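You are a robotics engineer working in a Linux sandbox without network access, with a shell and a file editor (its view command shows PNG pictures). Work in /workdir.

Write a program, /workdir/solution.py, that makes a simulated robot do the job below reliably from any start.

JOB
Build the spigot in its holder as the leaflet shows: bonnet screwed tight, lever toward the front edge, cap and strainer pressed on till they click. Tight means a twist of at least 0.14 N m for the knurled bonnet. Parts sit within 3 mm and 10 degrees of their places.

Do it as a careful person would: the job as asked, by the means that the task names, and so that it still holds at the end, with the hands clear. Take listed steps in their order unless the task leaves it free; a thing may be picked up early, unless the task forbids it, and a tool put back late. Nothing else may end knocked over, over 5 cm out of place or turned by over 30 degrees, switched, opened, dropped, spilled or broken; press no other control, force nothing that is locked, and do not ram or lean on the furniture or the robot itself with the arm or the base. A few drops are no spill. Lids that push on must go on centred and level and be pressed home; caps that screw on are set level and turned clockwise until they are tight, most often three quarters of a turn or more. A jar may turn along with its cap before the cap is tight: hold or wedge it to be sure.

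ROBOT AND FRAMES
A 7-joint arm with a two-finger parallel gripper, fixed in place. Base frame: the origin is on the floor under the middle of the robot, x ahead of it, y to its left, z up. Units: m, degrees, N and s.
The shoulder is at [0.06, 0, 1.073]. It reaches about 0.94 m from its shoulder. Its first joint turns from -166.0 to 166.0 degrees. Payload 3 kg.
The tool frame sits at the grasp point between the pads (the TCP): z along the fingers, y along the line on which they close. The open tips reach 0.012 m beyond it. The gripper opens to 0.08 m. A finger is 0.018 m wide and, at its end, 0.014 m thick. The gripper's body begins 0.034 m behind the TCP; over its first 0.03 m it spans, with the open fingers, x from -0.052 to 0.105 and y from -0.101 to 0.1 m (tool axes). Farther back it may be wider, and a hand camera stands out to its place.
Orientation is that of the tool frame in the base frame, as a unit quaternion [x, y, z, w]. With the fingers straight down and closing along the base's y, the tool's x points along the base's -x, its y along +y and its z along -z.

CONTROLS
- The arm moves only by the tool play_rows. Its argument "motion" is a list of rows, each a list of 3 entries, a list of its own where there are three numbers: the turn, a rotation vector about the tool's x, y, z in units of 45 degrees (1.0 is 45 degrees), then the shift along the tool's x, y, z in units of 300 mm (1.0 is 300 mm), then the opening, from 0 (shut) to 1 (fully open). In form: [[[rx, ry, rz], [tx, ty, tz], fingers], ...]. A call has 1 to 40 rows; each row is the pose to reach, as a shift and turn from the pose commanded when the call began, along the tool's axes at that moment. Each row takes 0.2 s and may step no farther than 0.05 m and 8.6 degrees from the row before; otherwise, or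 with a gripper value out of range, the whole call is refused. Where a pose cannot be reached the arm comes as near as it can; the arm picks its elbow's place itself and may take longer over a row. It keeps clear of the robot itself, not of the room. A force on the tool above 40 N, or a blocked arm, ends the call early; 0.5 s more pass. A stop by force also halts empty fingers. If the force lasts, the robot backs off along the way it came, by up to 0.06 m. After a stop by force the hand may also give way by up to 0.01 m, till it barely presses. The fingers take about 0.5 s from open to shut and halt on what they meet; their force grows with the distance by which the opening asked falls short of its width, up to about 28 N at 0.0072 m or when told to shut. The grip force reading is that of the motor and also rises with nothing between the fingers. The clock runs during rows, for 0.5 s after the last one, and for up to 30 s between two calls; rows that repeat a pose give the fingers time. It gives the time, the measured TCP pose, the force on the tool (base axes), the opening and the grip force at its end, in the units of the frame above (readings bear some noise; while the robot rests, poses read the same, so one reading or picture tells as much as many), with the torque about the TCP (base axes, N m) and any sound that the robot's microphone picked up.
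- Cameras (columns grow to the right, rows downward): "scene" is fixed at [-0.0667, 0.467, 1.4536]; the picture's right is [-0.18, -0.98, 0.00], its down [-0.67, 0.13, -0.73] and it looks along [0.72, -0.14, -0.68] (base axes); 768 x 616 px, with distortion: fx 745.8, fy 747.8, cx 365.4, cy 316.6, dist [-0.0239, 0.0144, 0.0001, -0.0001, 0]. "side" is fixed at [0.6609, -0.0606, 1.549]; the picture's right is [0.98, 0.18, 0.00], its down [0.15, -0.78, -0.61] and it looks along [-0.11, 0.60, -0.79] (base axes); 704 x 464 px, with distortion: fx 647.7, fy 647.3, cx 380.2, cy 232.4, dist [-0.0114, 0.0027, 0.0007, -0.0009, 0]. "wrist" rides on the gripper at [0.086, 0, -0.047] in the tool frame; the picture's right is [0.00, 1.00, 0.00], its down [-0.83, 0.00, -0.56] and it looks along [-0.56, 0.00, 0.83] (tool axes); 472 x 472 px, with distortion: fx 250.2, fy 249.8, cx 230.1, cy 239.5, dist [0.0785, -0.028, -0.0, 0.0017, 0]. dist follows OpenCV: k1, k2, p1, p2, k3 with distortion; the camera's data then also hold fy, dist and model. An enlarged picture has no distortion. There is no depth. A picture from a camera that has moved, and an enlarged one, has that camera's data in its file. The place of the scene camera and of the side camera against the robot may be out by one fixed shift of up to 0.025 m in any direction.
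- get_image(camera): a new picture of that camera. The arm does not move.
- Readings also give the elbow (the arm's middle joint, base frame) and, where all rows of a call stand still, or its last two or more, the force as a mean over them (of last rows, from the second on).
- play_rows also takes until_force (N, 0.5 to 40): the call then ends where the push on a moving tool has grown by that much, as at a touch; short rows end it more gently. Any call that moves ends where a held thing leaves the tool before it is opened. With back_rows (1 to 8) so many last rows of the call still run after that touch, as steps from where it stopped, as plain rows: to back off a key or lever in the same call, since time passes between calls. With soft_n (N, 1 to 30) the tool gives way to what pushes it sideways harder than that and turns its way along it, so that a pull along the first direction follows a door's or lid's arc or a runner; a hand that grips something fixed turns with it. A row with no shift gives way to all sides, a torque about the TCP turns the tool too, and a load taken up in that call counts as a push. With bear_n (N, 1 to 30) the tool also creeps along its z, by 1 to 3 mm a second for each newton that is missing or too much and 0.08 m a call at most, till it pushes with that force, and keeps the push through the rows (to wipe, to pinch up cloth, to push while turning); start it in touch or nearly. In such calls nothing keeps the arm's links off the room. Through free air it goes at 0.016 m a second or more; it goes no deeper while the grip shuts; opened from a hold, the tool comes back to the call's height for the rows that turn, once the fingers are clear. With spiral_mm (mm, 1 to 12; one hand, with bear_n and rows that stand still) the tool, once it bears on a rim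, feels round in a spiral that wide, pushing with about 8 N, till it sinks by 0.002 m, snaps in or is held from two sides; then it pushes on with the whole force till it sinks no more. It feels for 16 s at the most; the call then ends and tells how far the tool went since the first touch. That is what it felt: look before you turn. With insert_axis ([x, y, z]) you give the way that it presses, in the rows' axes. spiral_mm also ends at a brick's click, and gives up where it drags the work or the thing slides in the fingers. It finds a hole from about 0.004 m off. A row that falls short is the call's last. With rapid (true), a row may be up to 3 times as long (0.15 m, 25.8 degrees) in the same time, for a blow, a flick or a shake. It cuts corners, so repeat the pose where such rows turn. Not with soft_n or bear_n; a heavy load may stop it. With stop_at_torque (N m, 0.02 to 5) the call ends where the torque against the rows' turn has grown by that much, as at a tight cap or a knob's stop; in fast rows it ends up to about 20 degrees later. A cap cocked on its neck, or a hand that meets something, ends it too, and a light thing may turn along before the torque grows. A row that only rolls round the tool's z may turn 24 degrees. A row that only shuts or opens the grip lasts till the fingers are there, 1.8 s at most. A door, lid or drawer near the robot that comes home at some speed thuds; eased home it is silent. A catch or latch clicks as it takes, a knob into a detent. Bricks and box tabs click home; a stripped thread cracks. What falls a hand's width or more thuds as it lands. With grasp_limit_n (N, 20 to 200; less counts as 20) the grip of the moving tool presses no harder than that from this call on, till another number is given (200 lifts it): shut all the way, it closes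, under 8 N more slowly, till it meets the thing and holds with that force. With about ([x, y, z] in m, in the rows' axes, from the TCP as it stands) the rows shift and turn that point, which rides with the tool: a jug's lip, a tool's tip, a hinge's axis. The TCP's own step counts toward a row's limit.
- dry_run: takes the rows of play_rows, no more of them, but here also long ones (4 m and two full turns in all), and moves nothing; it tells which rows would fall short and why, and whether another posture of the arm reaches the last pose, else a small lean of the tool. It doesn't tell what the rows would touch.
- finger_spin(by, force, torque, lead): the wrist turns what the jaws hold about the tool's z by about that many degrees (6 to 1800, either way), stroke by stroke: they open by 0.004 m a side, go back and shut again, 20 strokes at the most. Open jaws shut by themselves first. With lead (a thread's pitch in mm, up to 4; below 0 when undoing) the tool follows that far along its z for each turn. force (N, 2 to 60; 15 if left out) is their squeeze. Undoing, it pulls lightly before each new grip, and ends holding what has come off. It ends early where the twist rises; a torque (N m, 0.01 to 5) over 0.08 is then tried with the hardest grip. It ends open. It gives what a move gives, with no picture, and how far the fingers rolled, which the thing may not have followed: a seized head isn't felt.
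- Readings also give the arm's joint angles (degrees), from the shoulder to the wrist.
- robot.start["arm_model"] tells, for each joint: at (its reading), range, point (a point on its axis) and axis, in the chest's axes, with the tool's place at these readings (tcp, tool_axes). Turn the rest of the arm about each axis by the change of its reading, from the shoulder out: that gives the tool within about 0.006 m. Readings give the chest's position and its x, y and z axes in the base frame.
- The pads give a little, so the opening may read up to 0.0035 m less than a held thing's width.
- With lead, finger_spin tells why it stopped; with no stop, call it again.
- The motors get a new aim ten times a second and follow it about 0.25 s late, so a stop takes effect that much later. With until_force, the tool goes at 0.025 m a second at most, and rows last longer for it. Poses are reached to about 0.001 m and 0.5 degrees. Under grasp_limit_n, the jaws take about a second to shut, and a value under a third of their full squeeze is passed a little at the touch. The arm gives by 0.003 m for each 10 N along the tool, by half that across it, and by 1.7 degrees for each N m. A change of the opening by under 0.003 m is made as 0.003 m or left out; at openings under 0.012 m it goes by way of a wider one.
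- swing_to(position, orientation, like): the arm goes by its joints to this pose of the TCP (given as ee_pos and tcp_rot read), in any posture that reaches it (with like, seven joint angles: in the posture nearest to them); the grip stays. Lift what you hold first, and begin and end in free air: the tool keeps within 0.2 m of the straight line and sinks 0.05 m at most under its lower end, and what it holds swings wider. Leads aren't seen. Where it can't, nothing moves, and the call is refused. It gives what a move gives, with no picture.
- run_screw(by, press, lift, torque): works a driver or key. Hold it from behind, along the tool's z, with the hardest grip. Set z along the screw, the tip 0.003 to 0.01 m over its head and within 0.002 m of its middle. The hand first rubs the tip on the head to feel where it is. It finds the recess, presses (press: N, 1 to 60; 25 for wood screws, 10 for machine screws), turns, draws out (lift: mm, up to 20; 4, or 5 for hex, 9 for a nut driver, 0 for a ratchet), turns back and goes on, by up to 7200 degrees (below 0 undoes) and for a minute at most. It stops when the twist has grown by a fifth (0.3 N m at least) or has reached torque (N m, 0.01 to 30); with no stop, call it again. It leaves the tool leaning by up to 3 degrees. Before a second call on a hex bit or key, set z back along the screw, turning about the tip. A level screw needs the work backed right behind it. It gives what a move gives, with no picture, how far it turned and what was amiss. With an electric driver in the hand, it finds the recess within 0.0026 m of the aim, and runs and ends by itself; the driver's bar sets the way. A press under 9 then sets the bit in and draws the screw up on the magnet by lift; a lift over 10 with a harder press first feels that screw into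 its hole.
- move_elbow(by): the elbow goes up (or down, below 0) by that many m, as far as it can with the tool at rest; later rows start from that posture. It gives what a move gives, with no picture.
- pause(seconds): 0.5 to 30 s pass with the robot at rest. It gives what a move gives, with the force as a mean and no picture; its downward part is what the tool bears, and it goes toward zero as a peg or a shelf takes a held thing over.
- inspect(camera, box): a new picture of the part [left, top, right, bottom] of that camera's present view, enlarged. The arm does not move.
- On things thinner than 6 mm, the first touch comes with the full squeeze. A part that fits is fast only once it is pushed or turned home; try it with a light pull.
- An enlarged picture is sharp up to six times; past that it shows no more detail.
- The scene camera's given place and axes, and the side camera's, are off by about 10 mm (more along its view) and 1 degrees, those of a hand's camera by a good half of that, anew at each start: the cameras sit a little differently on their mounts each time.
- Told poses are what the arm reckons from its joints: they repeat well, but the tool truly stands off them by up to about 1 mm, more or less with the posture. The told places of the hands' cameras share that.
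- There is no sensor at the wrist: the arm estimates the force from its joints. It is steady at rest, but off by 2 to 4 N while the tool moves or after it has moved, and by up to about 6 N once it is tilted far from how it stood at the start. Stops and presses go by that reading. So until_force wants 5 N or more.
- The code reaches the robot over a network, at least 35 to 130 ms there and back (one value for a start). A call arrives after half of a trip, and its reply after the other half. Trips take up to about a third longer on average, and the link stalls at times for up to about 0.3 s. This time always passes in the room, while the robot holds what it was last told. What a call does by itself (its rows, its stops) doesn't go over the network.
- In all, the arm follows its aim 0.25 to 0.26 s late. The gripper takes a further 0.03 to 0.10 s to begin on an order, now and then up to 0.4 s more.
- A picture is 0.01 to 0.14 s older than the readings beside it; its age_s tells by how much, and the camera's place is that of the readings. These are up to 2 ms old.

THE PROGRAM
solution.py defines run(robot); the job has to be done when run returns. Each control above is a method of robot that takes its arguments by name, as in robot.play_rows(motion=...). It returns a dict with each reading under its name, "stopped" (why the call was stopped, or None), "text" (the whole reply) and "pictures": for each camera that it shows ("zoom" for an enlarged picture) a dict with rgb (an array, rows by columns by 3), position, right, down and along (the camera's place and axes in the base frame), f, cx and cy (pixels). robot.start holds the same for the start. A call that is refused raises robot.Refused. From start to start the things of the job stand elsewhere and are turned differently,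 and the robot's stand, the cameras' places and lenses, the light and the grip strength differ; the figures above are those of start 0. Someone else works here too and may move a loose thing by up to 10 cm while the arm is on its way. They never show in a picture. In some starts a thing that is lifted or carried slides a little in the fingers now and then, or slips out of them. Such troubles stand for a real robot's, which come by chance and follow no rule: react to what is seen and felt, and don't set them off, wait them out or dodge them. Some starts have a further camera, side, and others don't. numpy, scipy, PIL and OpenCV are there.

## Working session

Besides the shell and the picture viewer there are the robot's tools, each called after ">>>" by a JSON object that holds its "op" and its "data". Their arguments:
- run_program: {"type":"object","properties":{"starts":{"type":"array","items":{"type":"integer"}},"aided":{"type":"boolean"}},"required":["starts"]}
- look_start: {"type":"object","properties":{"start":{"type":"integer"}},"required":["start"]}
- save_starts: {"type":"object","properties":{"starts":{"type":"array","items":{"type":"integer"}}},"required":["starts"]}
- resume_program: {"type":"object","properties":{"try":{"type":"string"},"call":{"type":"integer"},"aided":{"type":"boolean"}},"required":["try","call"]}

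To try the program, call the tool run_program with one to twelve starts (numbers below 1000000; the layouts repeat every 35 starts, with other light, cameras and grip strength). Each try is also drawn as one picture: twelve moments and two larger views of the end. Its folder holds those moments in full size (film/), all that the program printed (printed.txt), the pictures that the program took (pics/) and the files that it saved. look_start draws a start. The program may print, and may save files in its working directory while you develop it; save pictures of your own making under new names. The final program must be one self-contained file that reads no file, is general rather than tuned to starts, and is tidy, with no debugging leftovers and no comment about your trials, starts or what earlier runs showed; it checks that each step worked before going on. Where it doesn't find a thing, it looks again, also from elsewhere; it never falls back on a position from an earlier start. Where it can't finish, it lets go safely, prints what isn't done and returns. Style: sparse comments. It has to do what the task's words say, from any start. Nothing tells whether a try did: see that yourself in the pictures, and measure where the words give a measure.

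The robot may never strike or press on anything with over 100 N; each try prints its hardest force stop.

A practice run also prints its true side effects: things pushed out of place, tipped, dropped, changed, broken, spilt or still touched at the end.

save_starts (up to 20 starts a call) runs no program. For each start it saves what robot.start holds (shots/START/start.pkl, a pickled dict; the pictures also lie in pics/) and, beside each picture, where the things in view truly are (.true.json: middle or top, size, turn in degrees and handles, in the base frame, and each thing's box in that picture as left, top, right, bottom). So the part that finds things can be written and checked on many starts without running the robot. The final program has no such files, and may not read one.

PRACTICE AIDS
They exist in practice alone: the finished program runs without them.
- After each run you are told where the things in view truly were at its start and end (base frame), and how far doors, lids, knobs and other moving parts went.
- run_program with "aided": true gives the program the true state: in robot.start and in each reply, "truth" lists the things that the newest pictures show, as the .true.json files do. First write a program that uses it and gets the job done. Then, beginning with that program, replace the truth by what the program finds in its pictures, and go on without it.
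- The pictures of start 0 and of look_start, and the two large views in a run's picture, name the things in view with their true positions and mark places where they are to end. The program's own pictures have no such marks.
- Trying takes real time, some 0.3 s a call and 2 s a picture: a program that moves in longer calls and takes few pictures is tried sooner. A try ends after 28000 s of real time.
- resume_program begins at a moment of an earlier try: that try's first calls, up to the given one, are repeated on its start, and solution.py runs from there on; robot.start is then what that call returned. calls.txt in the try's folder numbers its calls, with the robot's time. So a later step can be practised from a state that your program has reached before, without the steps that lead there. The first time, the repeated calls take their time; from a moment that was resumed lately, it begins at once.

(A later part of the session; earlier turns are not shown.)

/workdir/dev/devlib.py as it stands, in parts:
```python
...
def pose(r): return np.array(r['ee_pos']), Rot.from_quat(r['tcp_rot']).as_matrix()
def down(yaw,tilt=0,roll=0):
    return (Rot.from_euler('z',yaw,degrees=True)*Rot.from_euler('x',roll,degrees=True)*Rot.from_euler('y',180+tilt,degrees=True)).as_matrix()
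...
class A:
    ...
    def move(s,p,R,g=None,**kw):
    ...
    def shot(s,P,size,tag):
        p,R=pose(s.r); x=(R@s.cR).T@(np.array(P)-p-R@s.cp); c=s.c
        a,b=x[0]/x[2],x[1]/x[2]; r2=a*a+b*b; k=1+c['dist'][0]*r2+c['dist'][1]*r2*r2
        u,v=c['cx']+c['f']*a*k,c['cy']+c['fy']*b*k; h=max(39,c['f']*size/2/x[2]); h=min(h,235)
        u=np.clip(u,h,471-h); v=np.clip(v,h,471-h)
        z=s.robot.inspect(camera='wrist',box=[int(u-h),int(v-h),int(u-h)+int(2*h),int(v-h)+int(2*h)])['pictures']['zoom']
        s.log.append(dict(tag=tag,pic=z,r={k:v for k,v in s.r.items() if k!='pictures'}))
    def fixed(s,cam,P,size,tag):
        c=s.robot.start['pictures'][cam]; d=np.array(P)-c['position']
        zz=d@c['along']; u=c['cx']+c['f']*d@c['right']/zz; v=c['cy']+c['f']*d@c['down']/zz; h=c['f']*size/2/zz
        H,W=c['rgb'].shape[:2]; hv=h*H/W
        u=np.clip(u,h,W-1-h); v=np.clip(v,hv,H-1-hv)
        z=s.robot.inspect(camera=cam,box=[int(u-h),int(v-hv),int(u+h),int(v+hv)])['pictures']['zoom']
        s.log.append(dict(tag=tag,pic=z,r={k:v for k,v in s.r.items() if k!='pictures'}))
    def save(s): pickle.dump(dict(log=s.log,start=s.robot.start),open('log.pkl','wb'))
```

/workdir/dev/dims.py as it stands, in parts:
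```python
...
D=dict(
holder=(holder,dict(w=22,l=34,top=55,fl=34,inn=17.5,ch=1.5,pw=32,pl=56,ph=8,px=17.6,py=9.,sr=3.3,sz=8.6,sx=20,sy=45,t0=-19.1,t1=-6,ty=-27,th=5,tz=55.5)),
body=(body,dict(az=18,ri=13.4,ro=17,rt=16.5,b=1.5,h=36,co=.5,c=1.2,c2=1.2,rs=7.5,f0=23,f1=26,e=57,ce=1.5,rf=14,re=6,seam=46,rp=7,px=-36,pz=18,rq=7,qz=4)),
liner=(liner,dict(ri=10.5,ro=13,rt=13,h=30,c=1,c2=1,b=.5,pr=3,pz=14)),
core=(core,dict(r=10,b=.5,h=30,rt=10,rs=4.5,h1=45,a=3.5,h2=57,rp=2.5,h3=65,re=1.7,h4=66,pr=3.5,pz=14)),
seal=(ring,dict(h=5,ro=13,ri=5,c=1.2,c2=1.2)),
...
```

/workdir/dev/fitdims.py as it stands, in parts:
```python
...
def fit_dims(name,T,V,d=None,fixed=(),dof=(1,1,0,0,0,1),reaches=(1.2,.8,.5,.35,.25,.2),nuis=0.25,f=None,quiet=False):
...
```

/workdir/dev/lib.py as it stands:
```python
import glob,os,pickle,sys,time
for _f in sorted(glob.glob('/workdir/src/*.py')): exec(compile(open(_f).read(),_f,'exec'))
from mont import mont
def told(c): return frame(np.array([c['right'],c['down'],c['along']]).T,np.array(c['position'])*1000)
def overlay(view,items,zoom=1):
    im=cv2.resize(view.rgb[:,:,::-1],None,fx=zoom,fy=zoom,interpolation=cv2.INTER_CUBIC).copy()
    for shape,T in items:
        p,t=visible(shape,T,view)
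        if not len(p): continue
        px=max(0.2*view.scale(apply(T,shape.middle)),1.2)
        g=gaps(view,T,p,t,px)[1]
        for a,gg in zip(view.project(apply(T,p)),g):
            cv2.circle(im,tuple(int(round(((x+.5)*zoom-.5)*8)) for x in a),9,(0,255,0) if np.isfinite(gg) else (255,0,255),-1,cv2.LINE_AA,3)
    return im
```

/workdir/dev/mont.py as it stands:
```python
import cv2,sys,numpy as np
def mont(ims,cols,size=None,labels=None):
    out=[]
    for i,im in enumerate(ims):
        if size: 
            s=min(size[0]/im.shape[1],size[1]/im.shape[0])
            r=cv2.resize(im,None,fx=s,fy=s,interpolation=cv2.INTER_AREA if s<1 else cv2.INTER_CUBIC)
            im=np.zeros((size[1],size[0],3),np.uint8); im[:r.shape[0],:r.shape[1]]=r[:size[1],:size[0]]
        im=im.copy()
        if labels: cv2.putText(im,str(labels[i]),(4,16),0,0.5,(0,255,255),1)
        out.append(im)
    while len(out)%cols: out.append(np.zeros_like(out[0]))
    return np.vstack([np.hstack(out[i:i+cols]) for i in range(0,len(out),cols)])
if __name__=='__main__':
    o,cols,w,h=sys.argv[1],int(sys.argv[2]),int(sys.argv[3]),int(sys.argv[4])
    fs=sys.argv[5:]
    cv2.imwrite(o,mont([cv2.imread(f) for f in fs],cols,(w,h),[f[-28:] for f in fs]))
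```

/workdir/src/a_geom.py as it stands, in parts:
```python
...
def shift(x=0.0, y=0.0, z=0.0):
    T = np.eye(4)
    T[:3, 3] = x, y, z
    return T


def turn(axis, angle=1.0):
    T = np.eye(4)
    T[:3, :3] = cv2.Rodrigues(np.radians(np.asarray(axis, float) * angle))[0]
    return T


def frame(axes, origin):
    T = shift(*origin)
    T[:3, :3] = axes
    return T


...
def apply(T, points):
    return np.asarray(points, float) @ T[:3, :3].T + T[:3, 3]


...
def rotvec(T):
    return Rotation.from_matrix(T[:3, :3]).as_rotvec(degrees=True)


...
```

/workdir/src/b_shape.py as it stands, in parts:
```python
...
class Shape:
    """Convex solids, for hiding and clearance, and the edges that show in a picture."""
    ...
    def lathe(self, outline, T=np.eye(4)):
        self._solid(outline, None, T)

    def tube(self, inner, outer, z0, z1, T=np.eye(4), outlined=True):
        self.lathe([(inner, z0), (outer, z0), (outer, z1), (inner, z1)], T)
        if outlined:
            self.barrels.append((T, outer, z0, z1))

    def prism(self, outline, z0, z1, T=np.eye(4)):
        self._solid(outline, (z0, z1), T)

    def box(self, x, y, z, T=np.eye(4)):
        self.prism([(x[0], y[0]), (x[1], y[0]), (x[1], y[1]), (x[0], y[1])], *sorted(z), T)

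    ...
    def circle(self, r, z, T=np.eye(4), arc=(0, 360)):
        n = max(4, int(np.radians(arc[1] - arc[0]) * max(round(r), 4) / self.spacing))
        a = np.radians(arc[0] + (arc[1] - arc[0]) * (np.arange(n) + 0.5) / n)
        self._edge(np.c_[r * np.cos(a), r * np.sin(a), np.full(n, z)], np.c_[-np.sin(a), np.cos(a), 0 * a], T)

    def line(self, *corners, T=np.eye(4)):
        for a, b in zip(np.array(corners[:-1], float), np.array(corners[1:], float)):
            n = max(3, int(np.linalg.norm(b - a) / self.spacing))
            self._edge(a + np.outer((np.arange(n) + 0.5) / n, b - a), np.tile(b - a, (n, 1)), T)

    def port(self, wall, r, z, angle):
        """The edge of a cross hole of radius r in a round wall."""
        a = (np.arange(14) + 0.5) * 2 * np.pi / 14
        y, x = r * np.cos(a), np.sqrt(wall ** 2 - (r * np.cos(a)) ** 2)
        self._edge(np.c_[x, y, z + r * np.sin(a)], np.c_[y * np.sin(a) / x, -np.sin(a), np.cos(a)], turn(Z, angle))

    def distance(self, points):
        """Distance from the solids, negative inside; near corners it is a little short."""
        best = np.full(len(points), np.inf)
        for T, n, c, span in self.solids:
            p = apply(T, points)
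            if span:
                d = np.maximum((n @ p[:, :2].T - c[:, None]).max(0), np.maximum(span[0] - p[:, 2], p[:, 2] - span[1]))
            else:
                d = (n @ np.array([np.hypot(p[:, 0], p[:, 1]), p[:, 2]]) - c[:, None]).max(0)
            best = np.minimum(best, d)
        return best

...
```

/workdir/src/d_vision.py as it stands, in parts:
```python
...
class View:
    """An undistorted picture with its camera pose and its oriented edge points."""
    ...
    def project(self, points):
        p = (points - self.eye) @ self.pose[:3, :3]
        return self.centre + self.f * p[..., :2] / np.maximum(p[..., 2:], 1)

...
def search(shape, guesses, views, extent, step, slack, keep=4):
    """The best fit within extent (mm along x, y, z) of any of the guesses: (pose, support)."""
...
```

```bash
cd /workdir; cat > dev/t1.py <<'E'
from lib import *
np.set_printoptions(suppress=True,precision=3,linewidth=200)
L=pickle.load(open('runs/007_start0/log.pkl','rb'))['log']
def tool(r): return frame(Rotation.from_quat(r['tcp_rot']).as_matrix(),np.array(r['ee_pos'])*1000)
N=frame(np.array([[0,1,0],[-0.8267,0,-0.5627],[-0.5627,0,0.8267]]).T,[0,0,0])
last=None
for i,e in enumerate(L):
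    if e['r']['time_s']==last: continue
    last=e['r']['time_s']; H=inv(tool(e['r']))@told(e['pic']); print(i,H[:3,3],rotvec(H@inv(N)),e['r']['joint angles'],e['r']['opening'])
for s in range(8):
    r=pickle.load(open(f'shots/{s}/start.pkl','rb')); H=inv(tool(r))@told(r['pictures']['wrist']); c=r['pictures']['wrist'];print('start',s,H[:3,3],rotvec(H@inv(N)),c['f'],c['cx'],c['cy'],c['dist'])
he=shift(-2.806,3.327,6.221)@turn([0.2441,0.3599,0.1631])
ims=[]
for i in (3,23,55):
    v=View(L[i]['pic'],told(L[i]['pic'])@he); T=shift(520,323,751.55)@turn(Z,-6)
    xs,ys=np.meshgrid(np.arange(-15,15,1/12),np.arange(-40,40,1/12))
    at=v.project(apply(T,np.stack([xs,ys,0*xs],-1))).astype(np.float32)
    im=cv2.remap(v.rgb[:,:,::-1],at[...,0],at[...,1],cv2.INTER_CUBIC).copy()
    for k in range(0,960,60): im[k,::4]=(0,255,255); im[::4,min(k,359)]=(0,255,255)
    ims.append(im)
cv2.imwrite('v/m1.png',np.hstack(ims+[mont([L[i]['pic']['rgb'][:,:,::-1] for i in (60,61,63,66)],2,(480,480))]))
E
python3 dev/t1.py
```

```text
0 [ 86.703   0.025 -46.687] [-0.02  -0.102 -0.111] [32.0, 29.9, 9.9, 112.4, -7.6, 38.7, 1.5] 0.08
5 [ 86.492  -0.197 -46.055] [-0.024 -0.148 -0.187] [38.1, 58.4, 8.6, 56.5, -7.6, 85.5, 0.8] 0.08
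11 [ 86.784   0.021 -46.318] [-0.045 -0.165 -0.15 ] [42.2, 42.7, 12.9, 88.1, -11.8, 60.3, -0.6] 0.08
14 [ 85.741   0.798 -46.406] [ 0.094 -0.019 -0.07 ] [32.7, 38.5, 20.7, 97.1, -29.3, 51.9, -61.2] 0.08
18 [ 85.949   1.154 -46.35 ] [ 0.098 -0.043 -0.117] [17.5, 35.2, 25.1, 105.1, -20.5, 43.9, -76.5] 0.08
23 [ 85.603   0.66  -46.474] [ 0.118 -0.013 -0.116] [22.5, 25.1, 16.6, 120.9, -35.6, 40.0, -63.7] 0.08
27 [ 85.618   1.213 -46.14 ] [ 0.183 -0.105 -0.023] [25.0, 42.3, 12.3, 94.5, -38.8, 49.1, -68.8] 0.08
33 [ 86.661  -0.272 -46.413] [-0.114 -0.055 -0.168] [17.0, 34.8, 11.7, 107.7, -10.9, 38.4, -24.8] 0.08
38 [ 85.89   -1.154 -46.391] [-0.146  0.104 -0.173] [36.8, 38.5, -4.5, 100.0, 4.5, 41.7, 60.0] 0.08
43 [ 85.55   -0.886 -46.604] [-0.135  0.07  -0.108] [48.9, 39.8, -6.0, 92.6, 5.2, 48.0, 85.3] 0.08
49 [ 85.45   -0.777 -46.934] [-0.025  0.132 -0.138] [44.8, 25.4, -1.4, 117.3, 16.7, 38.6, 75.5] 0.08
52 [ 84.557  -0.149 -46.95 ] [ 0.076  0.123 -0.078] [89.9, 43.8, -53.2, 111.6, 64.7, 41.0, 118.6] 0.08
56 [ 84.659  -0.264 -47.036] [ 0.234  0.134 -0.155] [73.4, 42.6, -45.1, 114.3, 92.5, 33.4, 87.2] 0.08
60 [ 86.028  -0.359 -46.09 ] [-0.086 -0.063 -0.228] [61.1, 48.5, -36.8, 78.2, 30.5, 93.3, -0.3] 0.08
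63 [ 86.223  -0.495 -46.552] [-0.082 -0.018 -0.152] [61.5, 48.4, -37.0, 78.5, 30.0, 93.1, 0.2] 0.04
66 [ 85.959  -0.708 -46.242] [-0.061  0.059 -0.156] [61.4, 48.2, -36.9, 78.7, 30.2, 92.7, -0.1] 0.0
start 0 [ 85.7  -0.9 -46.3] [-0.116 -0.    -0.114] 250.2 230.1 239.5 [ 0.079 -0.028 -0.     0.002  0.   ]
start 1 [ 85.107   0.8   -46.37 ] [-0.039  0.078  0.057] 250.2 230.1 239.5 [ 0.079 -0.028 -0.     0.002  0.   ]
start 2 [ 85.101   0.43  -46.4  ] [-0.029  0.017 -0.051] 250.2 230.1 239.5 [ 0.079 -0.028 -0.     0.002  0.   ]
start 3 [ 86.8  -0.5 -46.3] [-0.02   0.083  0.053] 250.2 230.1 239.5 [ 0.079 -0.028 -0.     0.002  0.   ]
start 4 [ 84.7   0.3 -46.5] [ 0.019  0.033 -0.022] 250.2 230.1 239.5 [ 0.079 -0.028 -0.     0.002  0.   ]
start 5 [ 85.698  -1.071 -46.9  ] [ 0.026  0.059 -0.005] 250.2 230.1 239.5 [ 0.079 -0.028 -0.     0.002  0.   ]
start 6 [ 86.5   0.9 -46. ] [-0.038 -0.016 -0.061] 250.2 230.1 239.5 [ 0.079 -0.028 -0.     0.002  0.   ]
start 7 [ 86.302   0.927 -46.5  ] [-0.005  0.137  0.016] 250.2 230.1 239.5 [ 0.079 -0.028 -0.     0.002  0.   ]
```

View /workdir/v/m1.png

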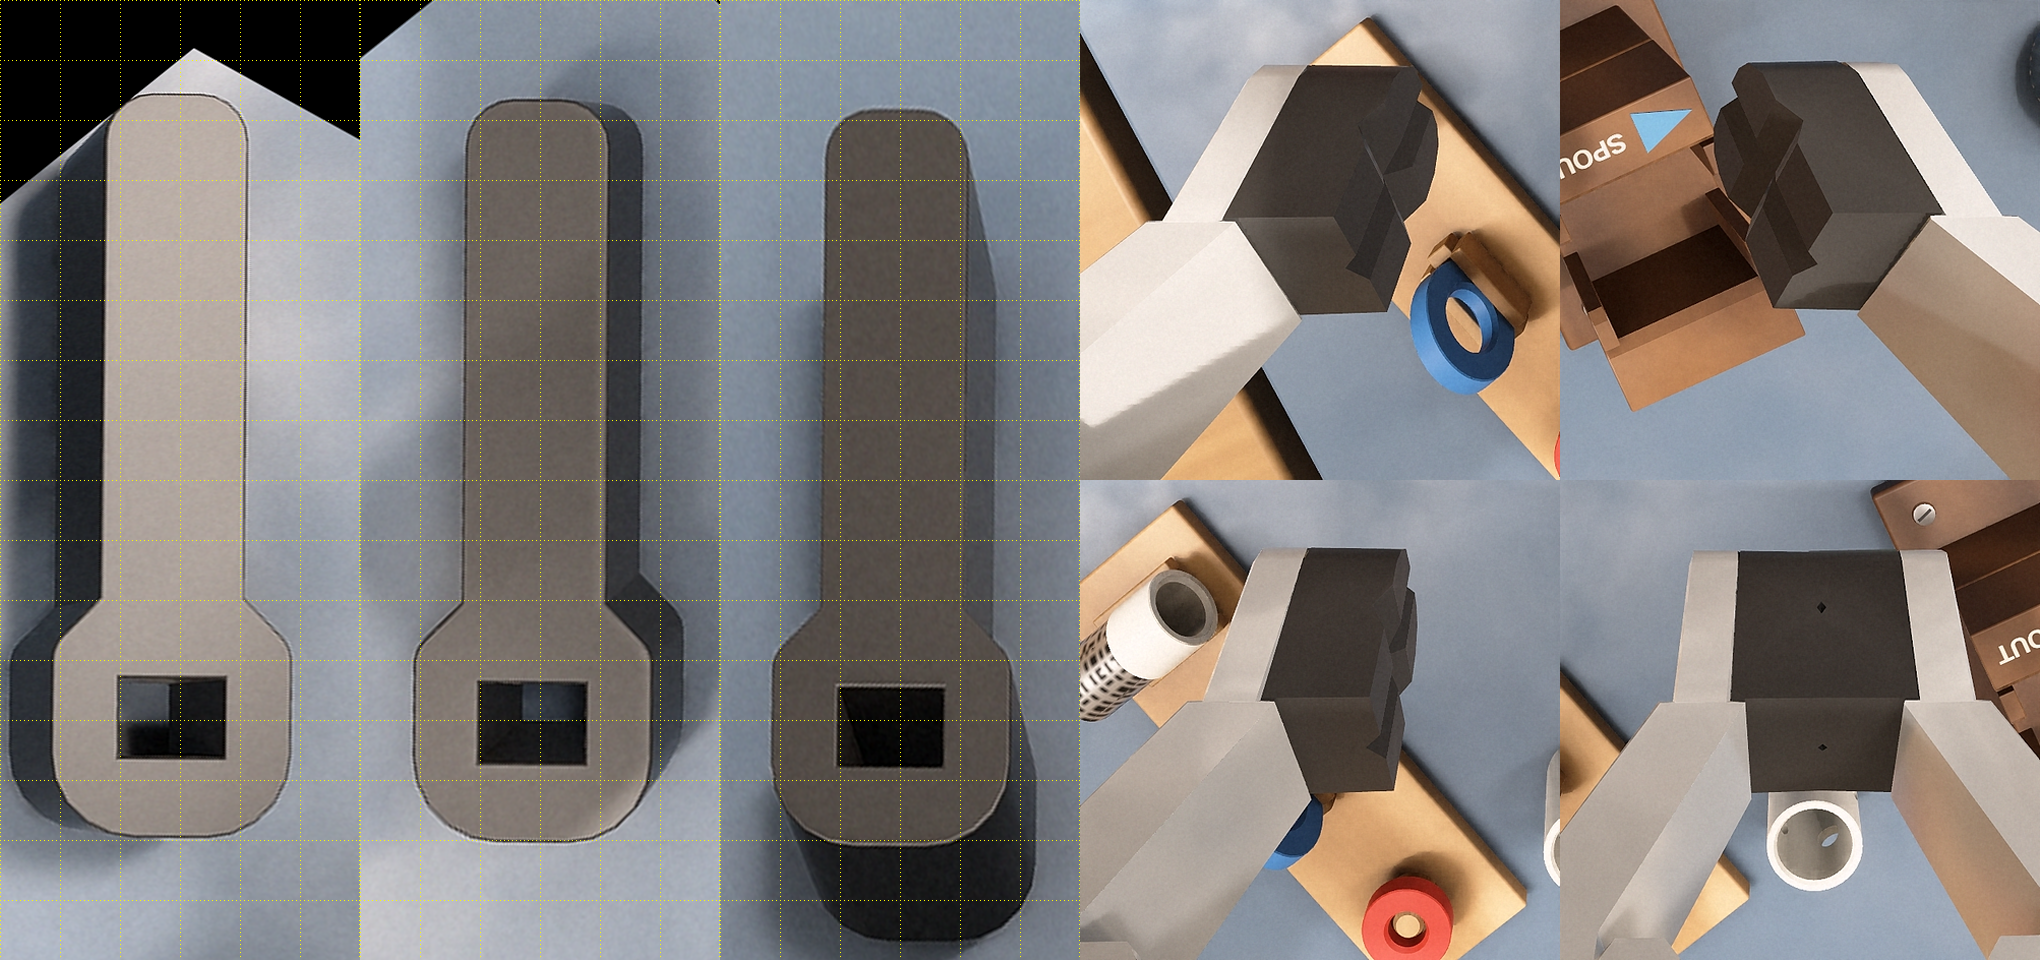

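```bash
cd /workdir; cat > dev/t2.py <<'E'
from fitdims import *
np.set_printoptions(suppress=True,precision=2,linewidth=200)
L=pickle.load(open('runs/007_start0/log.pkl','rb'))['log']
he=shift(-2.806,3.327,6.221)@turn([0.2441,0.3599,0.1631])
N=frame(np.array([[0,1,0],[-0.8267,0,-0.5627],[-0.5627,0,0.8267]]).T,[85.7,0,-46.6])
O={60:((1080,0),80,-1,dict(mt=(1266,65),pm=(1310,65),pti=(1409,66),pto=(1223,219),ms=(1163,222),pi=(1333,216),bo=(1301,314),bi=(1386,312),gx=(1384,183),gz=(1369,264),f1=(1147,222))),
63:((1080,480),40,-1,dict(mt=(1263,549),pm=(1309,548),pti=(1406,548),pto=(1261,699),ms=(1205,701),pi=(1370,698),bo=(1310,793),bi=(1393,790),gz=(1366,748),f1=(1183,702))),
66:((1560,480),0,-1,dict(mt=(1693,551),pm=(1738,551),pto=(1731,697),ms=(1673,702),bo=(1750,792),f1=(1659,703))),
61:((1560,0),80,1,dict(mt=(1895,63),pm=(1843,61),pti=(1744,62),pto=(1943,215),ms=(2001,216),pi=(1833,212),bo=(1861,310),bi=(1774,307),gx=(1775,180),f1=(2017,216)))}
for n in O[60][3]:
    def res(P):
        r=[]
        for i,(o,w,sg,d) in O.items():
            if n in d:
                v=View.__new__(View); c=L[i]['pic']; v.f=c['f']; v.centre=np.array([c['cx'],c['cy']]); v.pose=N@he
                r+=list(v.project(np.array([P[0],sg*(w/2+P[1]),P[2]]))-((np.array(d[n])-o+.5)*472/480-.5))
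        return np.array(r)
    s=least_squares(res,[9,5,0]); print(n,s.x,np.abs(s.fun).max().round(1))
def lever(d):
    s=Shape(); a,b,w,e,h=d['a'],d['b'],d['w'],d['e'],d['h']
    s.box((-w,w),(e,-b-1),(0,h)); s.box((a,d['r']),(-5,5),(0,h)); s.box((-d['r'],-a),(-5,5),(0,h)); s.prism([(-10,4),(10,4),(5,10),(-5,10)],0,h); s.prism([(-10,-4),(10,-4),(6,-10),(-6,-10)],0,h)
    for z in (0,h):
        for k in (-1,1):
            s.line((k*w,e+4,z),(k*w,d['n'],z),(k*d['n2'],d['n3'],z)); s.line((k*d['r'],-4,z),(k*d['r'],3,z))
        s.line((-2.5,e,z),(2.5,e,z)); s.line((-3,d['t'],z),(3,d['t'],z))
    s.line((-a,-b,h),(a,-b,h),(a,b,h),(-a,b,h),(-a,-b,h))
    s.middle=np.array([0,-10,10.]); return s
V=[View(e['pic'],told(e['pic'])@he) for i,e in enumerate(L) if e['tag']=='lever']
d=dict(a=4.5,b=3.45,w=6,e=-52,h=12,r=10,n=-9.7,n2=9.2,n3=-6.5,t=10)
T,sc=search(lever(d),[shift(520,323,739.55)@turn(Z,-6)@shift(y=21)],V,(2,2,0),1,(3,3,0,0,0,3))
s,T,S,d=fit_dims('lever',T,V,d=d,f=lever)
def core(d):
    s=dims.core({**d,'a':1e-3+1})
    s=Shape(1.0); s.tube(0,d['r'],d['b'],d['h']); s.circle(d['rt'],d['h']); s.circle(d['r'],d['b'])
    s.tube(0,d['rs'],d['h'],d['h1']); s.circle(d['rs'],d['h1']); s.circle(d['rs'],d['h'])
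    a,b=d['a'],d['a2']; s.box((-a,a),(-b,b),(d['h1'],d['h2']))
    for k in (-1,1):
        s.line((k*a,-k*b,d['h1']+1.5),(k*a,-k*b,d['h2']),(k*a,k*b,d['h2'])); s.line((k*a,k*b,d['h1']+1.5),(k*a,k*b,d['h2']),(-k*a,k*b,d['h2']))
    s.tube(0,d['rp'],d['h2'],d['h3']); s.circle(d['rp'],d['h3']); s.circle(d['re'],d['h4']); s.tube(0,d['re'],d['h3'],d['h4'],outlined=False)
    for a in (90,270): s.port(d['r'],d['pr'],d['pz'],a)
    s.middle=np.array([0,0,35.]); return s
V=[View(e['pic'],told(e['pic'])@he) for i,e in enumerate(L) if e['tag']=='core']
for a,b in ((4,3),(3,4)):
    s,T,S,d=fit_dims('core',shift(470.93,408.66,739.55)@turn(Z,50.5),V,d=dict(r=10,b=1,h=30,rt=9.7,rs=5,h1=44.4,a=a,a2=b,h2=57,rp=2.6,h3=65.2,re=1.8,h4=66,pr=4,pz=15),f=core,reaches=(.6,.4,.3,.2))
V=[View(e['pic'],told(e['pic'])@he) for i,e in enumerate(L) if e['tag']=='body']
s,T,S,d=fit_dims('body',shift(443.4,559,739.55)@turn(Z,1.3),V,d={**dims.D['body'][1],**dict(az=17.5,h=35.5,rs=8,f0=24,f1=27,rf=15.8,e=62,re=6.5,seam=50,rp=7.5,px=-38,pz=17.5,rq=7,qz=3,b=.8,rt=16.8)},reaches=(2.5,2,1.5,1,.6,.4,.3,.2))
cv2.imwrite('v/m1.png',mont([overlay(v,[(s,shift(*S[i])@T)]) for i,v in enumerate(V)],4))
E
python3 dev/t2.py
```

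```text
mt [ 8.93 13.31  9.57] 4.2
pm [8.54 8.8  9.94] 4.5
pti [ 6.1   0.03 11.68] 2.8
pto [ 9.85  8.46 -6.14] 5.3
ms [ 9.66 13.36 -6.26] 3.4
pi [ 8.08  0.19 -5.08] 1.9
bo [-6.97  7.32 -6.26] 4.3
bi [-9.69  0.38 -4.88] 1.4
gx [-3.25  2.57  4.41] 0.4
gz [-9.84  3.92 -0.56] 2.2
f1 [ 9.63 14.8  -6.28] 8.3
lever [521.3  343.1  739.55] [ 0.   0.  -5.5] support [0.77 0.85 0.75 0.83 0.75] shift rms [0.07 0.03 0.05]
    a=4.47,b=3.38,w=5.98,e=-52.06,h=12.03,r=9.94,n=-9.93?,n2=9.32?,n3=-6.61?,t=9.79
core [470.93 408.65 739.55] [ 0.    0.   50.81] support [0.78 0.74 0.65 0.86 0.82 0.71 0.75 0.72] shift rms [0.1  0.09 0.04]
    r=10.02,b=1.05,h=29.91,rt=9.71,rs=5.01,h1=44.37,a=3.89,a2=2.81,h2=56.89,rp=2.64,h3=65.26,re=1.82,h4=66.06,pr=3.91,pz=14.86
core [470.93 408.66 739.55] [ 0.    0.   50.66] support [0.67 0.65 0.56 0.76 0.73 0.64 0.69 0.63] shift rms [0.1  0.09 0.04]
    r=10.02,b=1.05,h=29.91,rt=9.70,rs=5.01,h1=44.36,a=3.22,a2=3.85,h2=56.72,rp=2.64,h3=65.27,re=1.81,h4=66.06,pr=3.91,pz=14.86
body [443.36 558.99 739.55] [0.   0.   1.29] support [0.66 0.71 0.76 0.75] shift rms [0.09 0.05 0.04]
    az=17.67,ri=13.40,ro=17.05,rt=16.74,b=0.67,h=35.57,co=0.50?,c=1.27,c2=1.36,rs=8.03,f0=24.14,f1=27.05,e=62.15,ce=1.48,rf=15.79,re=6.54,seam=50.31,rp=7.51,px=-37.72?,pz=17.42,rq=6.03?,qz=3.20?
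```

View /workdir/v/m1.png

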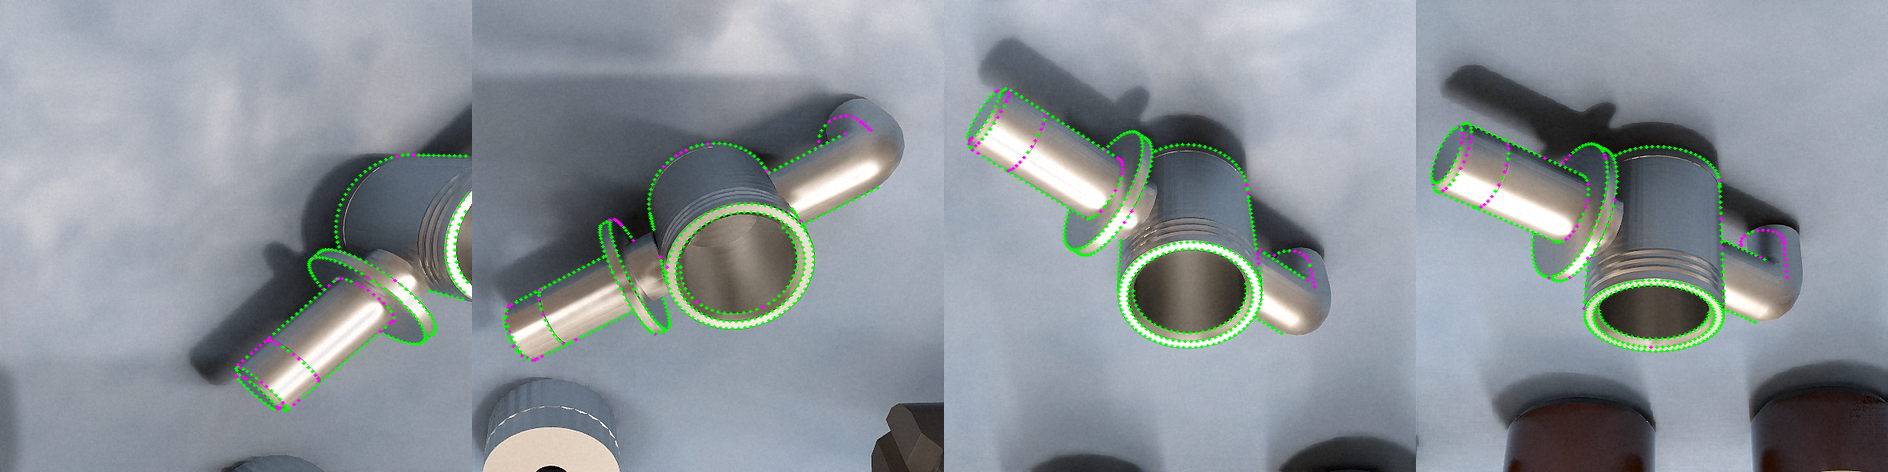

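```bash
cd /workdir; cat > src/c_parts.py <<'E'

# ---------------------------------------------------------------- the things of the job
# The holder's x runs from spout to shank and its y away from the front edge. Round parts lie along their z.

ALONG_X = turn(Y, 90)
FLOOR = 34.1
SHANK = shift(z=17.55) @ ALONG_X
ARROW = [(-19.2, -27, 56.3), (-6.05, -32.1, 56.3), (-6.05, -21.9, 56.3)]


def holder_shape():
    s = Shape(3.0)
    w, l, top = 21.8, 33.83, 55.85
    s.box((-32, 32), (-56, 56), (0, 8))
    s.box((-w, w), (-l, l), (8, FLOOR))
    for j in (-1, 1):
        s.prism([(-FLOOR, j * l), (-top, j * l), (-top, j * 19.6), (2 - top, j * 17.6), (-FLOOR, j * 17.6)], -w, w, ALONG_X)
        s.line((-w, j * 19.6, top), (-w, j * l, top), (w, j * l, top), (w, j * 19.6, top), (-w, j * 19.6, top))
        s.line((-17.8, j * 17.6, top - 2), (17.8, j * 17.6, top - 2))
        s.line((-17.8, j * 17.6, FLOOR), (17.8, j * 17.6, FLOOR))
        s.line((-w, j * l, 8), (w, j * l, 8))
        s.line((j * w, -l, 8), (j * w, l, 8))
        s.line((j * w, -8.75, FLOOR), (j * w, 8.75, FLOOR))
        for i in (-1, 1):
            s.box((i * 17.8, i * w), (j * 8.75, j * 17.6), (FLOOR, top - 0.5))
            s.line((i * w, j * l, 8), (i * w, j * l, top))
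            for x in (17.8, w):
                s.line((i * x, j * 8.75, FLOOR), (i * x, j * 8.75, top - 3))
            s.circle(3.16, 8.75, shift(i * 20.05, j * 45.05))
    s.line(*ARROW, ARROW[0])
    return s.finished((0, 0, 36))


def body_shape():
    s = Shape()
    s.tube(13.4, 17.05, 0.7, 35)
    s.tube(0, 16, 0, 2.5, outlined=False)
    s.tube(14.7, 16.7, 30, 35.55, outlined=False)
    s.tube(0, 8, 15, 24, SHANK, outlined=False)
    s.tube(0, 15.8, 24.1, 27.05, SHANK)
    s.tube(0, 8.02, 27.05, 60.6, SHANK)
    s.tube(0, 6.5, 60, 62.1, SHANK, outlined=False)
    s.tube(0, 7.5, -40, -16, SHANK)
    s.tube(0, 7.5, 3, 22, shift(x=-43), outlined=False)
    for r, z in (16.75, 35.55), (14.67, 35.55), (13.4, 34.2), (17.05, 0.7):
        s.circle(r, z)
    for r, x in (15.8, 24.1), (15.8, 27.05), (8.02, 60.65), (6.53, 62.1):
        s.circle(r, x, SHANK)
    return s.finished((0, 0, 25))


def liner_shape():
    s = Shape()
    s.tube(10.35, 13.02, 0.8, 29.5)
    for r, z in (13.02, 29.9), (11.2, 29.95), (10.35, 29.2), (13.02, 0.8):
        s.circle(r, z)
    for angle in (0, 90, 180, 270):
        s.port(13.02, 3.42, 15, angle)
    return s.finished((0, 0, 18))


def core_shape():
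    s = Shape(1.0)
    s.tube(0, 10.02, 1, 29.9)
    s.tube(0, 5, 29.9, 44.35)
    s.box((-3.9, 3.9), (-2.8, 2.8), (44, 56.9))
    s.tube(0, 2.62, 56.9, 65.25)
    s.tube(0, 1.8, 65, 66.05, outlined=False)
    for r, z in (10.02, 1), (9.7, 29.9), (5, 29.9), (5, 44.35), (2.62, 65.25), (1.8, 66.05):
        s.circle(r, z)
    for k in (-1, 1):
        a, b = 3.9 * k, 2.8 * k
        s.line((a, -b, 46), (a, -b, 56.9), (a, b, 56.9))
        s.line((a, b, 46), (a, b, 56.9), (-a, b, 56.9))
        s.port(10.02, 3.9, 14.9, 90 * k)
    return s.finished((0, 0, 35))


def ring_shape(inner, outer, half, lead):
    s = Shape()
    s.lathe([(inner, lead - half), (inner + lead, -half), (outer, -half), (outer, half), (inner + lead, half), (inner, half - lead)])
    s.barrels.append((np.eye(4), outer, -half, half))
    for k in (-1, 1):
        for r, z in (outer, half), (inner + lead, half), (inner, half - lead):
            s.circle(r, k * z)
    return s.finished((0, 0, 0))


def bonnet_shape():
    s = Shape()
    s.tube(5.53, 20.75, 12, 20.05)
    s.tube(17.5, 21, 0.2, 12)
    for r, z in (20.72, 20.05), (5.53, 20.05), (21, 0.3):
        s.circle(r, z)
    return s.finished((0, 0, 15))


def lever_shape():
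    s = Shape()
    s.box((-6, 6), (-51, -4), (0, 12))
    for k in (-1, 1):
        s.box((k * 4.5, k * 9.9), (-5, 5), (0, 12))
        s.prism([(-9.9, k * 3.4), (9.9, k * 3.4), (9.3, k * 6), (5.5, k * 9.8), (-5.5, k * 9.8), (-9.3, k * 6)], 0, 12)
    for z in (0.1, 12):
        for k in (-1, 1):
            s.line((k * 5.98, -48, z), (k * 5.98, -9.93, z), (k * 9.32, -6.6, z))
            s.line((k * 9.94, -4, z), (k * 9.94, 3, z))
            s.line((k * 3.4, -51.7, z), (k * 5.6, -49.6, z))
            s.line((k * 6, 8.9, z), (k * 9, 5.9, z))
        s.line((-2.5, -52.05, z), (2.5, -52.05, z))
        s.line((-3, 9.85, z), (3, 9.85, z))
    s.line((-4.47, -3.38, 12), (4.47, -3.38, 12), (4.47, 3.38, 12), (-4.47, 3.38, 12), (-4.47, -3.38, 12))
    return s.finished((0, -12, 9))


def cap_shape():
    s = Shape(1.0)
    s.tube(0, 8.52, 0.05, 12.4)
    s.lathe([(0, 12.4), (8.5, 12.4), (6, 14.9), (0, 14.9)])
    for r, z in (8.52, 0.05), (8.52, 12.4), (6, 14.9):
        s.circle(r, z)
    return s.finished((0, 0, 9))


def strainer_shape():
    s = Shape()
    s.tube(8.35, 11.48, 0.05, 16)
    s.tube(0, 10.52, 16, 37)
    s.lathe([(0, 37), (10.5, 37), (7.5, 40), (0, 40)])
    for r, z in (11.45, 0), (9.67, 0), (8.35, 1.3), (11.45, 16), (7.55, 40):
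        s.circle(r, z)
    return s.finished((0, 0, 14))


def rest_shape():
    s = Shape(4.0)
    s.box((-24, 24), (-80, 80), (0, 5))
    s.line((-24, -80, 5), (24, -80, 5), (24, 80, 5), (-24, 80, 5), (-24, -80, 5))
    s.tube(0, 8, 5, 13, shift(y=56), outlined=False)
    s.box((-7, 7), (-16, 16), (5, 12))
    s.box((-13, 13), (-70, -44), (5, 9))
    return s.finished((0, 0, 5))


def finger_shape(opening):
    s = Shape()
    for k in (-1, 1):
        y = opening / 2
        s.box((-9, 9), (k * y, k * (y + 14)), (-6, 12))
        s.prism([(6, k * (y + 7)), (6, k * (y + 15)), (40, k * (y + 27)), (40, k * (y + 12))], -10.5, 10.5, ALONG_X)
    return s.finished((0, 0, 0))


def hand_shape():
    s = Shape()
    s.prism([(-20, -34), (20, -34), (32, -85), (32, -125), (-32, -125), (-32, -85)], -102, 102, turn(X, 90))
    s.box((68, 110), (-24, 24), (-84, -34))
    s.box((25, 80), (-10, 10), (-100, -55))
    return s.finished((0, 0, -60))


SHAPES = dict(holder=holder_shape(), rest=rest_shape(), body=body_shape(), liner=liner_shape(), core=core_shape(),
              seal=ring_shape(5.46, 12.87, 2.35, 1.0), bonnet=bonnet_shape(), lever=lever_shape(), cap=cap_shape(),
              gasket=ring_shape(8.4, 15.88, 3.05, 1.22), strainer=strainer_shape())
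E
python3 - <<'E'
s=open('/workdir/src/b_shape.py').read()
s=s.replace('''    def distance(self, points):''','''    def finished(self, middle):
        self.middle = np.array(middle, float)
        return self

    def distance(self, points):''')
open('/workdir/src/b_shape.py','w').write(s)
E
cat dev/devlib.py > solution.py; cat >> solution.py <<'E'
def run(robot):
    a=A(robot)
    a.move([0.45,0.3,0.95],down(45))
    for cam in('side','scene'): a.fixed(cam,[0.594,0.473,0.77],0.2,'h'+cam)
    for p,yaw,tilt,roll in [([0.50,0.40,0.86],10,0,-45),([0.50,0.40,0.86],10,0,0),([0.52,0.40,0.88],90,10,-40),([0.52,0.45,0.88],80,0,-45),([0.55,0.40,0.90],0,-40,0)]:
        a.move(p,down(yaw,tilt,roll)); P,R=pose(a.r)
        a.shot(P+R@[0,0,-0.01],0.15,'fingers')
        for cam in('side','scene'): a.fixed(cam,P+R@[0.02,0,-0.06],0.36,cam)
    a.move([0.47,0.33,0.86],down(45,25))
    for g in (1,0.7,0.4,0.2,0):
        a.move([0.47,0.33,0.86],down(45,25),g); robot.pause(seconds=1)
        p,R=pose(a.r); w=a.r['opening']/2
        for y in (-1,1):
            if g or y>0: a.shot(p+R@[0,y*(w+0.008*(g>0)),-0.004],0.05,'finger')
    a.save()
E
```

```text
(no output)
```

>>> {"op": "run_program", "data": {"starts": [0], "aided": true}}

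```text
start 0: the program ran to its end; ended at 31 s after 43 calls; force stops 0; side effects: none; picture: runs/008_start0/film.png
truly, at the start (base frame, m): spigot body middle [0.444, 0.559, 0.758], turned 1.0 degrees; valve liner middle [0.666, 0.426, 0.755], turned 46.0 degrees; valve core middle [0.471, 0.409, 0.773], turned 50.0 degrees; stem seal middle [0.716, 0.389, 0.755], turned -30.0 degrees; spigot lever middle [0.52, 0.323, 0.746], turned -6.0 degrees; shank gasket middle [0.688, 0.341, 0.762], turned -120.0 degrees; knurled bonnet middle [0.524, 0.61, 0.75], turned -38.0 degrees; stem cap middle [0.528, 0.395, 0.748], turned -14.0 degrees; mesh strainer middle [0.663, 0.289, 0.757], turned 136.0 degrees
truly, at the end (base frame, m): spigot body middle [0.444, 0.559, 0.758], turned 1.0 degrees; valve liner middle [0.666, 0.426, 0.755], turned 46.0 degrees; valve core middle [0.471, 0.409, 0.773], turned 50.0 degrees; stem seal middle [0.716, 0.389, 0.755], turned -30.0 degrees; spigot lever middle [0.52, 0.323, 0.746], turned -6.0 degrees; shank gasket middle [0.688, 0.341, 0.762], turned -120.0 degrees; knurled bonnet middle [0.524, 0.61, 0.75], turned -38.0 degrees; stem cap middle [0.528, 0.395, 0.748], turned -14.0 degrees; mesh strainer middle [0.663, 0.289, 0.757], turned 136.0 degrees; parts rest middle [0.688, 0.34, 0.748], turned -30.0 degrees; gift bottle middle [0.31, 0.631, 0.812], turned -70.0 degrees; gift bottle middle [0.37, 0.691, 0.812], turned -45.0 degrees; gift bottle middle [0.43, 0.751, 0.812], turned -20.0 degrees
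```

```bash
cd /workdir; cat > dev/t3.py <<'E'
from lib import *
L=pickle.load(open('runs/008_start0/log.pkl','rb'))['log']
N=frame(np.array([[0,1,0],[-0.8267,0,-0.5627],[-0.5627,0,0.8267]]).T,[85.7,0,-46.6])
H=shift(593.77,473.2,739.6)@turn(Z,-44.94); fix={}
for e in L[:2]:
    v=View(e['pic'],told(e['pic'])); T,s=search(SHAPES['holder'],[H],[v],(30,30,0),2,(30,30,30,2,2,2)); print(s,T[:3,3]-H[:3,3]); fix[e['tag'][1:]]=H@inv(T)
ims=[]
def wire(v,T,im,shape):
    for Ti,n,c,span in shape.solids:
        P=[np.linalg.solve(n[[i-1,i]],c[[i-1,i]]) for i in range(len(n))]
        Q=[v.project(apply(T@inv(Ti),[(x,y,z) for x,y in P])) for z in span]
        for q in Q: cv2.polylines(im,[q.round().astype(np.int32)],True,(0,255,0),1)
        for a,b in zip(*Q): cv2.line(im,tuple(a.round().astype(int)),tuple(b.round().astype(int)),(0,255,0),1)
for e in L[2:]:
    if e['tag']=='fingers': T=told(e['pic'])@inv(N)
    if e['tag'] in fix:
        v=View(e['pic'],fix[e['tag']]@told(e['pic'])); im=v.rgb[:,:,::-1].copy(); wire(v,T,im,hand_shape()); wire(v,T,im,finger_shape(80)); ims.append(im)
cv2.imwrite('v/m1.png',mont(ims[:9],3,(620,450)))
E
python3 dev/t3.py
```

```text
0.9067644214003029 [ 7.1916501  -4.77271994 14.49512398]
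0.7944342709414343 [ -3.5298966  -16.84961506   5.90891796]
```

View /workdir/v/m1.png

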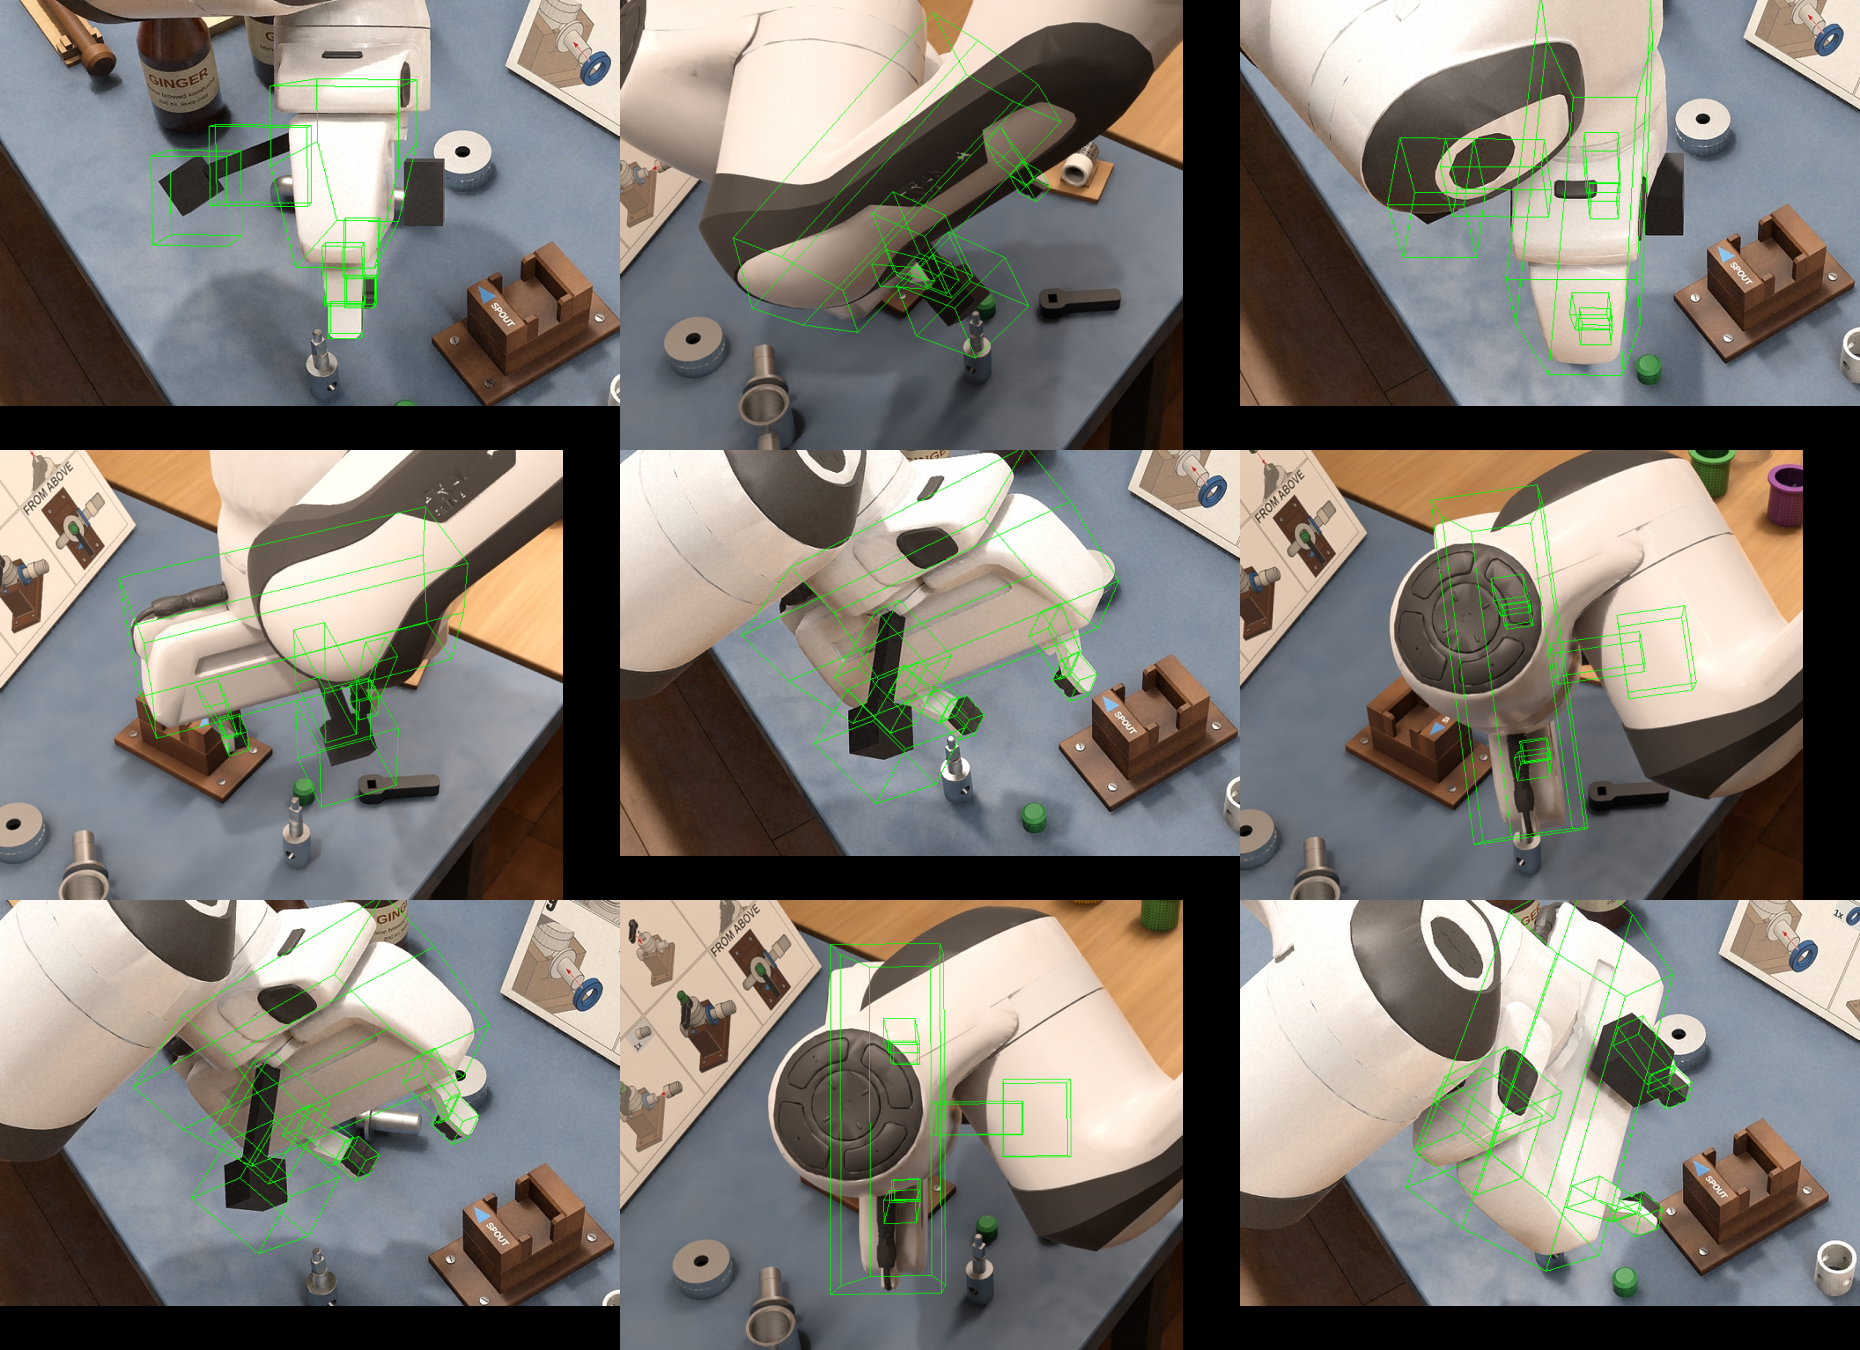

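```bash
cd /workdir; cat > dev/t4.py <<'E'
from fitdims import *
np.set_printoptions(suppress=True,precision=2,linewidth=200)
L=pickle.load(open('runs/008_start0/log.pkl','rb'))['log']
he=shift(-2.806,3.327,6.221)@turn([0.2441,0.3599,0.1631])
N=frame(np.array([[0,1,0],[-0.8267,0,-0.5627],[-0.5627,0,0.8267]]).T,[85.7,0,-46.6])
def fing(d):
    s=Shape(1.0); x,t,b=d['x'],d['t'],d['b']
    s.box((-x+.3,x-.3),(1,d['o']-.3),(b+.3,t-2))
    s.line((x,1.5,b),(x,d['p'],b),(d['x2'],d['p2'],t-3))
    s.line((d['xt'],1.5,t),(d['xt'],11,t))
    s.line((d['x3'],d['o'],b),(d['x3'],d['o2'],t-3))
    s.line((-x,1,d['b2']),(-x,6.5,d['b2']))
    s.middle=np.array([0,7,3.]); return s
V=[];k=0
E=[e for e in L if e['tag']=='finger']
M=np.diag([1,-1,1,1.])
for i,e in enumerate(E):
    w=e['r']['opening']*500; sg=-1 if i%2==0 else 1
    P=shift(y=-w)@(M if sg<0 else np.eye(4))@N@he
    V.append(View(e['pic'],P)); print(e['r']['opening'],end=' ')
d=dict(x=8.8,t=11.3,b=-5.5,b2=-5.5,p=8.3,p2=8.5,x2=8.8,xt=7.5,x3=8.8,o=13.3,o2=13.3)
s,T,S,d=fit_dims('f',np.eye(4),V,d=d,f=fing,dof=(0,0,0,0,0,0),nuis=2,reaches=(1,.6,.4,.25,.2),fixed=('xt',))
print(S)
cv2.imwrite('v/m1.png',mont([overlay(v,[(s,shift(*S[i])@T)]) for i,v in enumerate(V)][:8],4))
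E
python3 dev/t4.py
```

```text
0.08 0.08 0.056 0.056 0.032 0.032 0.016 0.016 0.0 f [0. 0. 0.] [0. 0. 0.] support [0.58 0.7  0.63 0.68 0.65 0.75 0.67 0.74 0.84] shift rms [0.06 0.23 0.05]
    x=9.02?,t=10.73?,b=-5.58?,b2=-5.29?,p=8.74?,p2=8.81?,x2=8.84?,xt=7.50,x3=9.11?,o=13.76?,o2=13.69?
[[-0.01  0.18  0.02]
 [ 0.01 -0.18 -0.04]
 [ 0.01  0.22  0.01]
 [ 0.07 -0.07 -0.07]
 [-0.01  0.3   0.01]
 [ 0.07  0.05 -0.07]
 [-0.01  0.35  0.  ]
 [ 0.1   0.14 -0.08]
 [-0.09 -0.36  0.04]]
```

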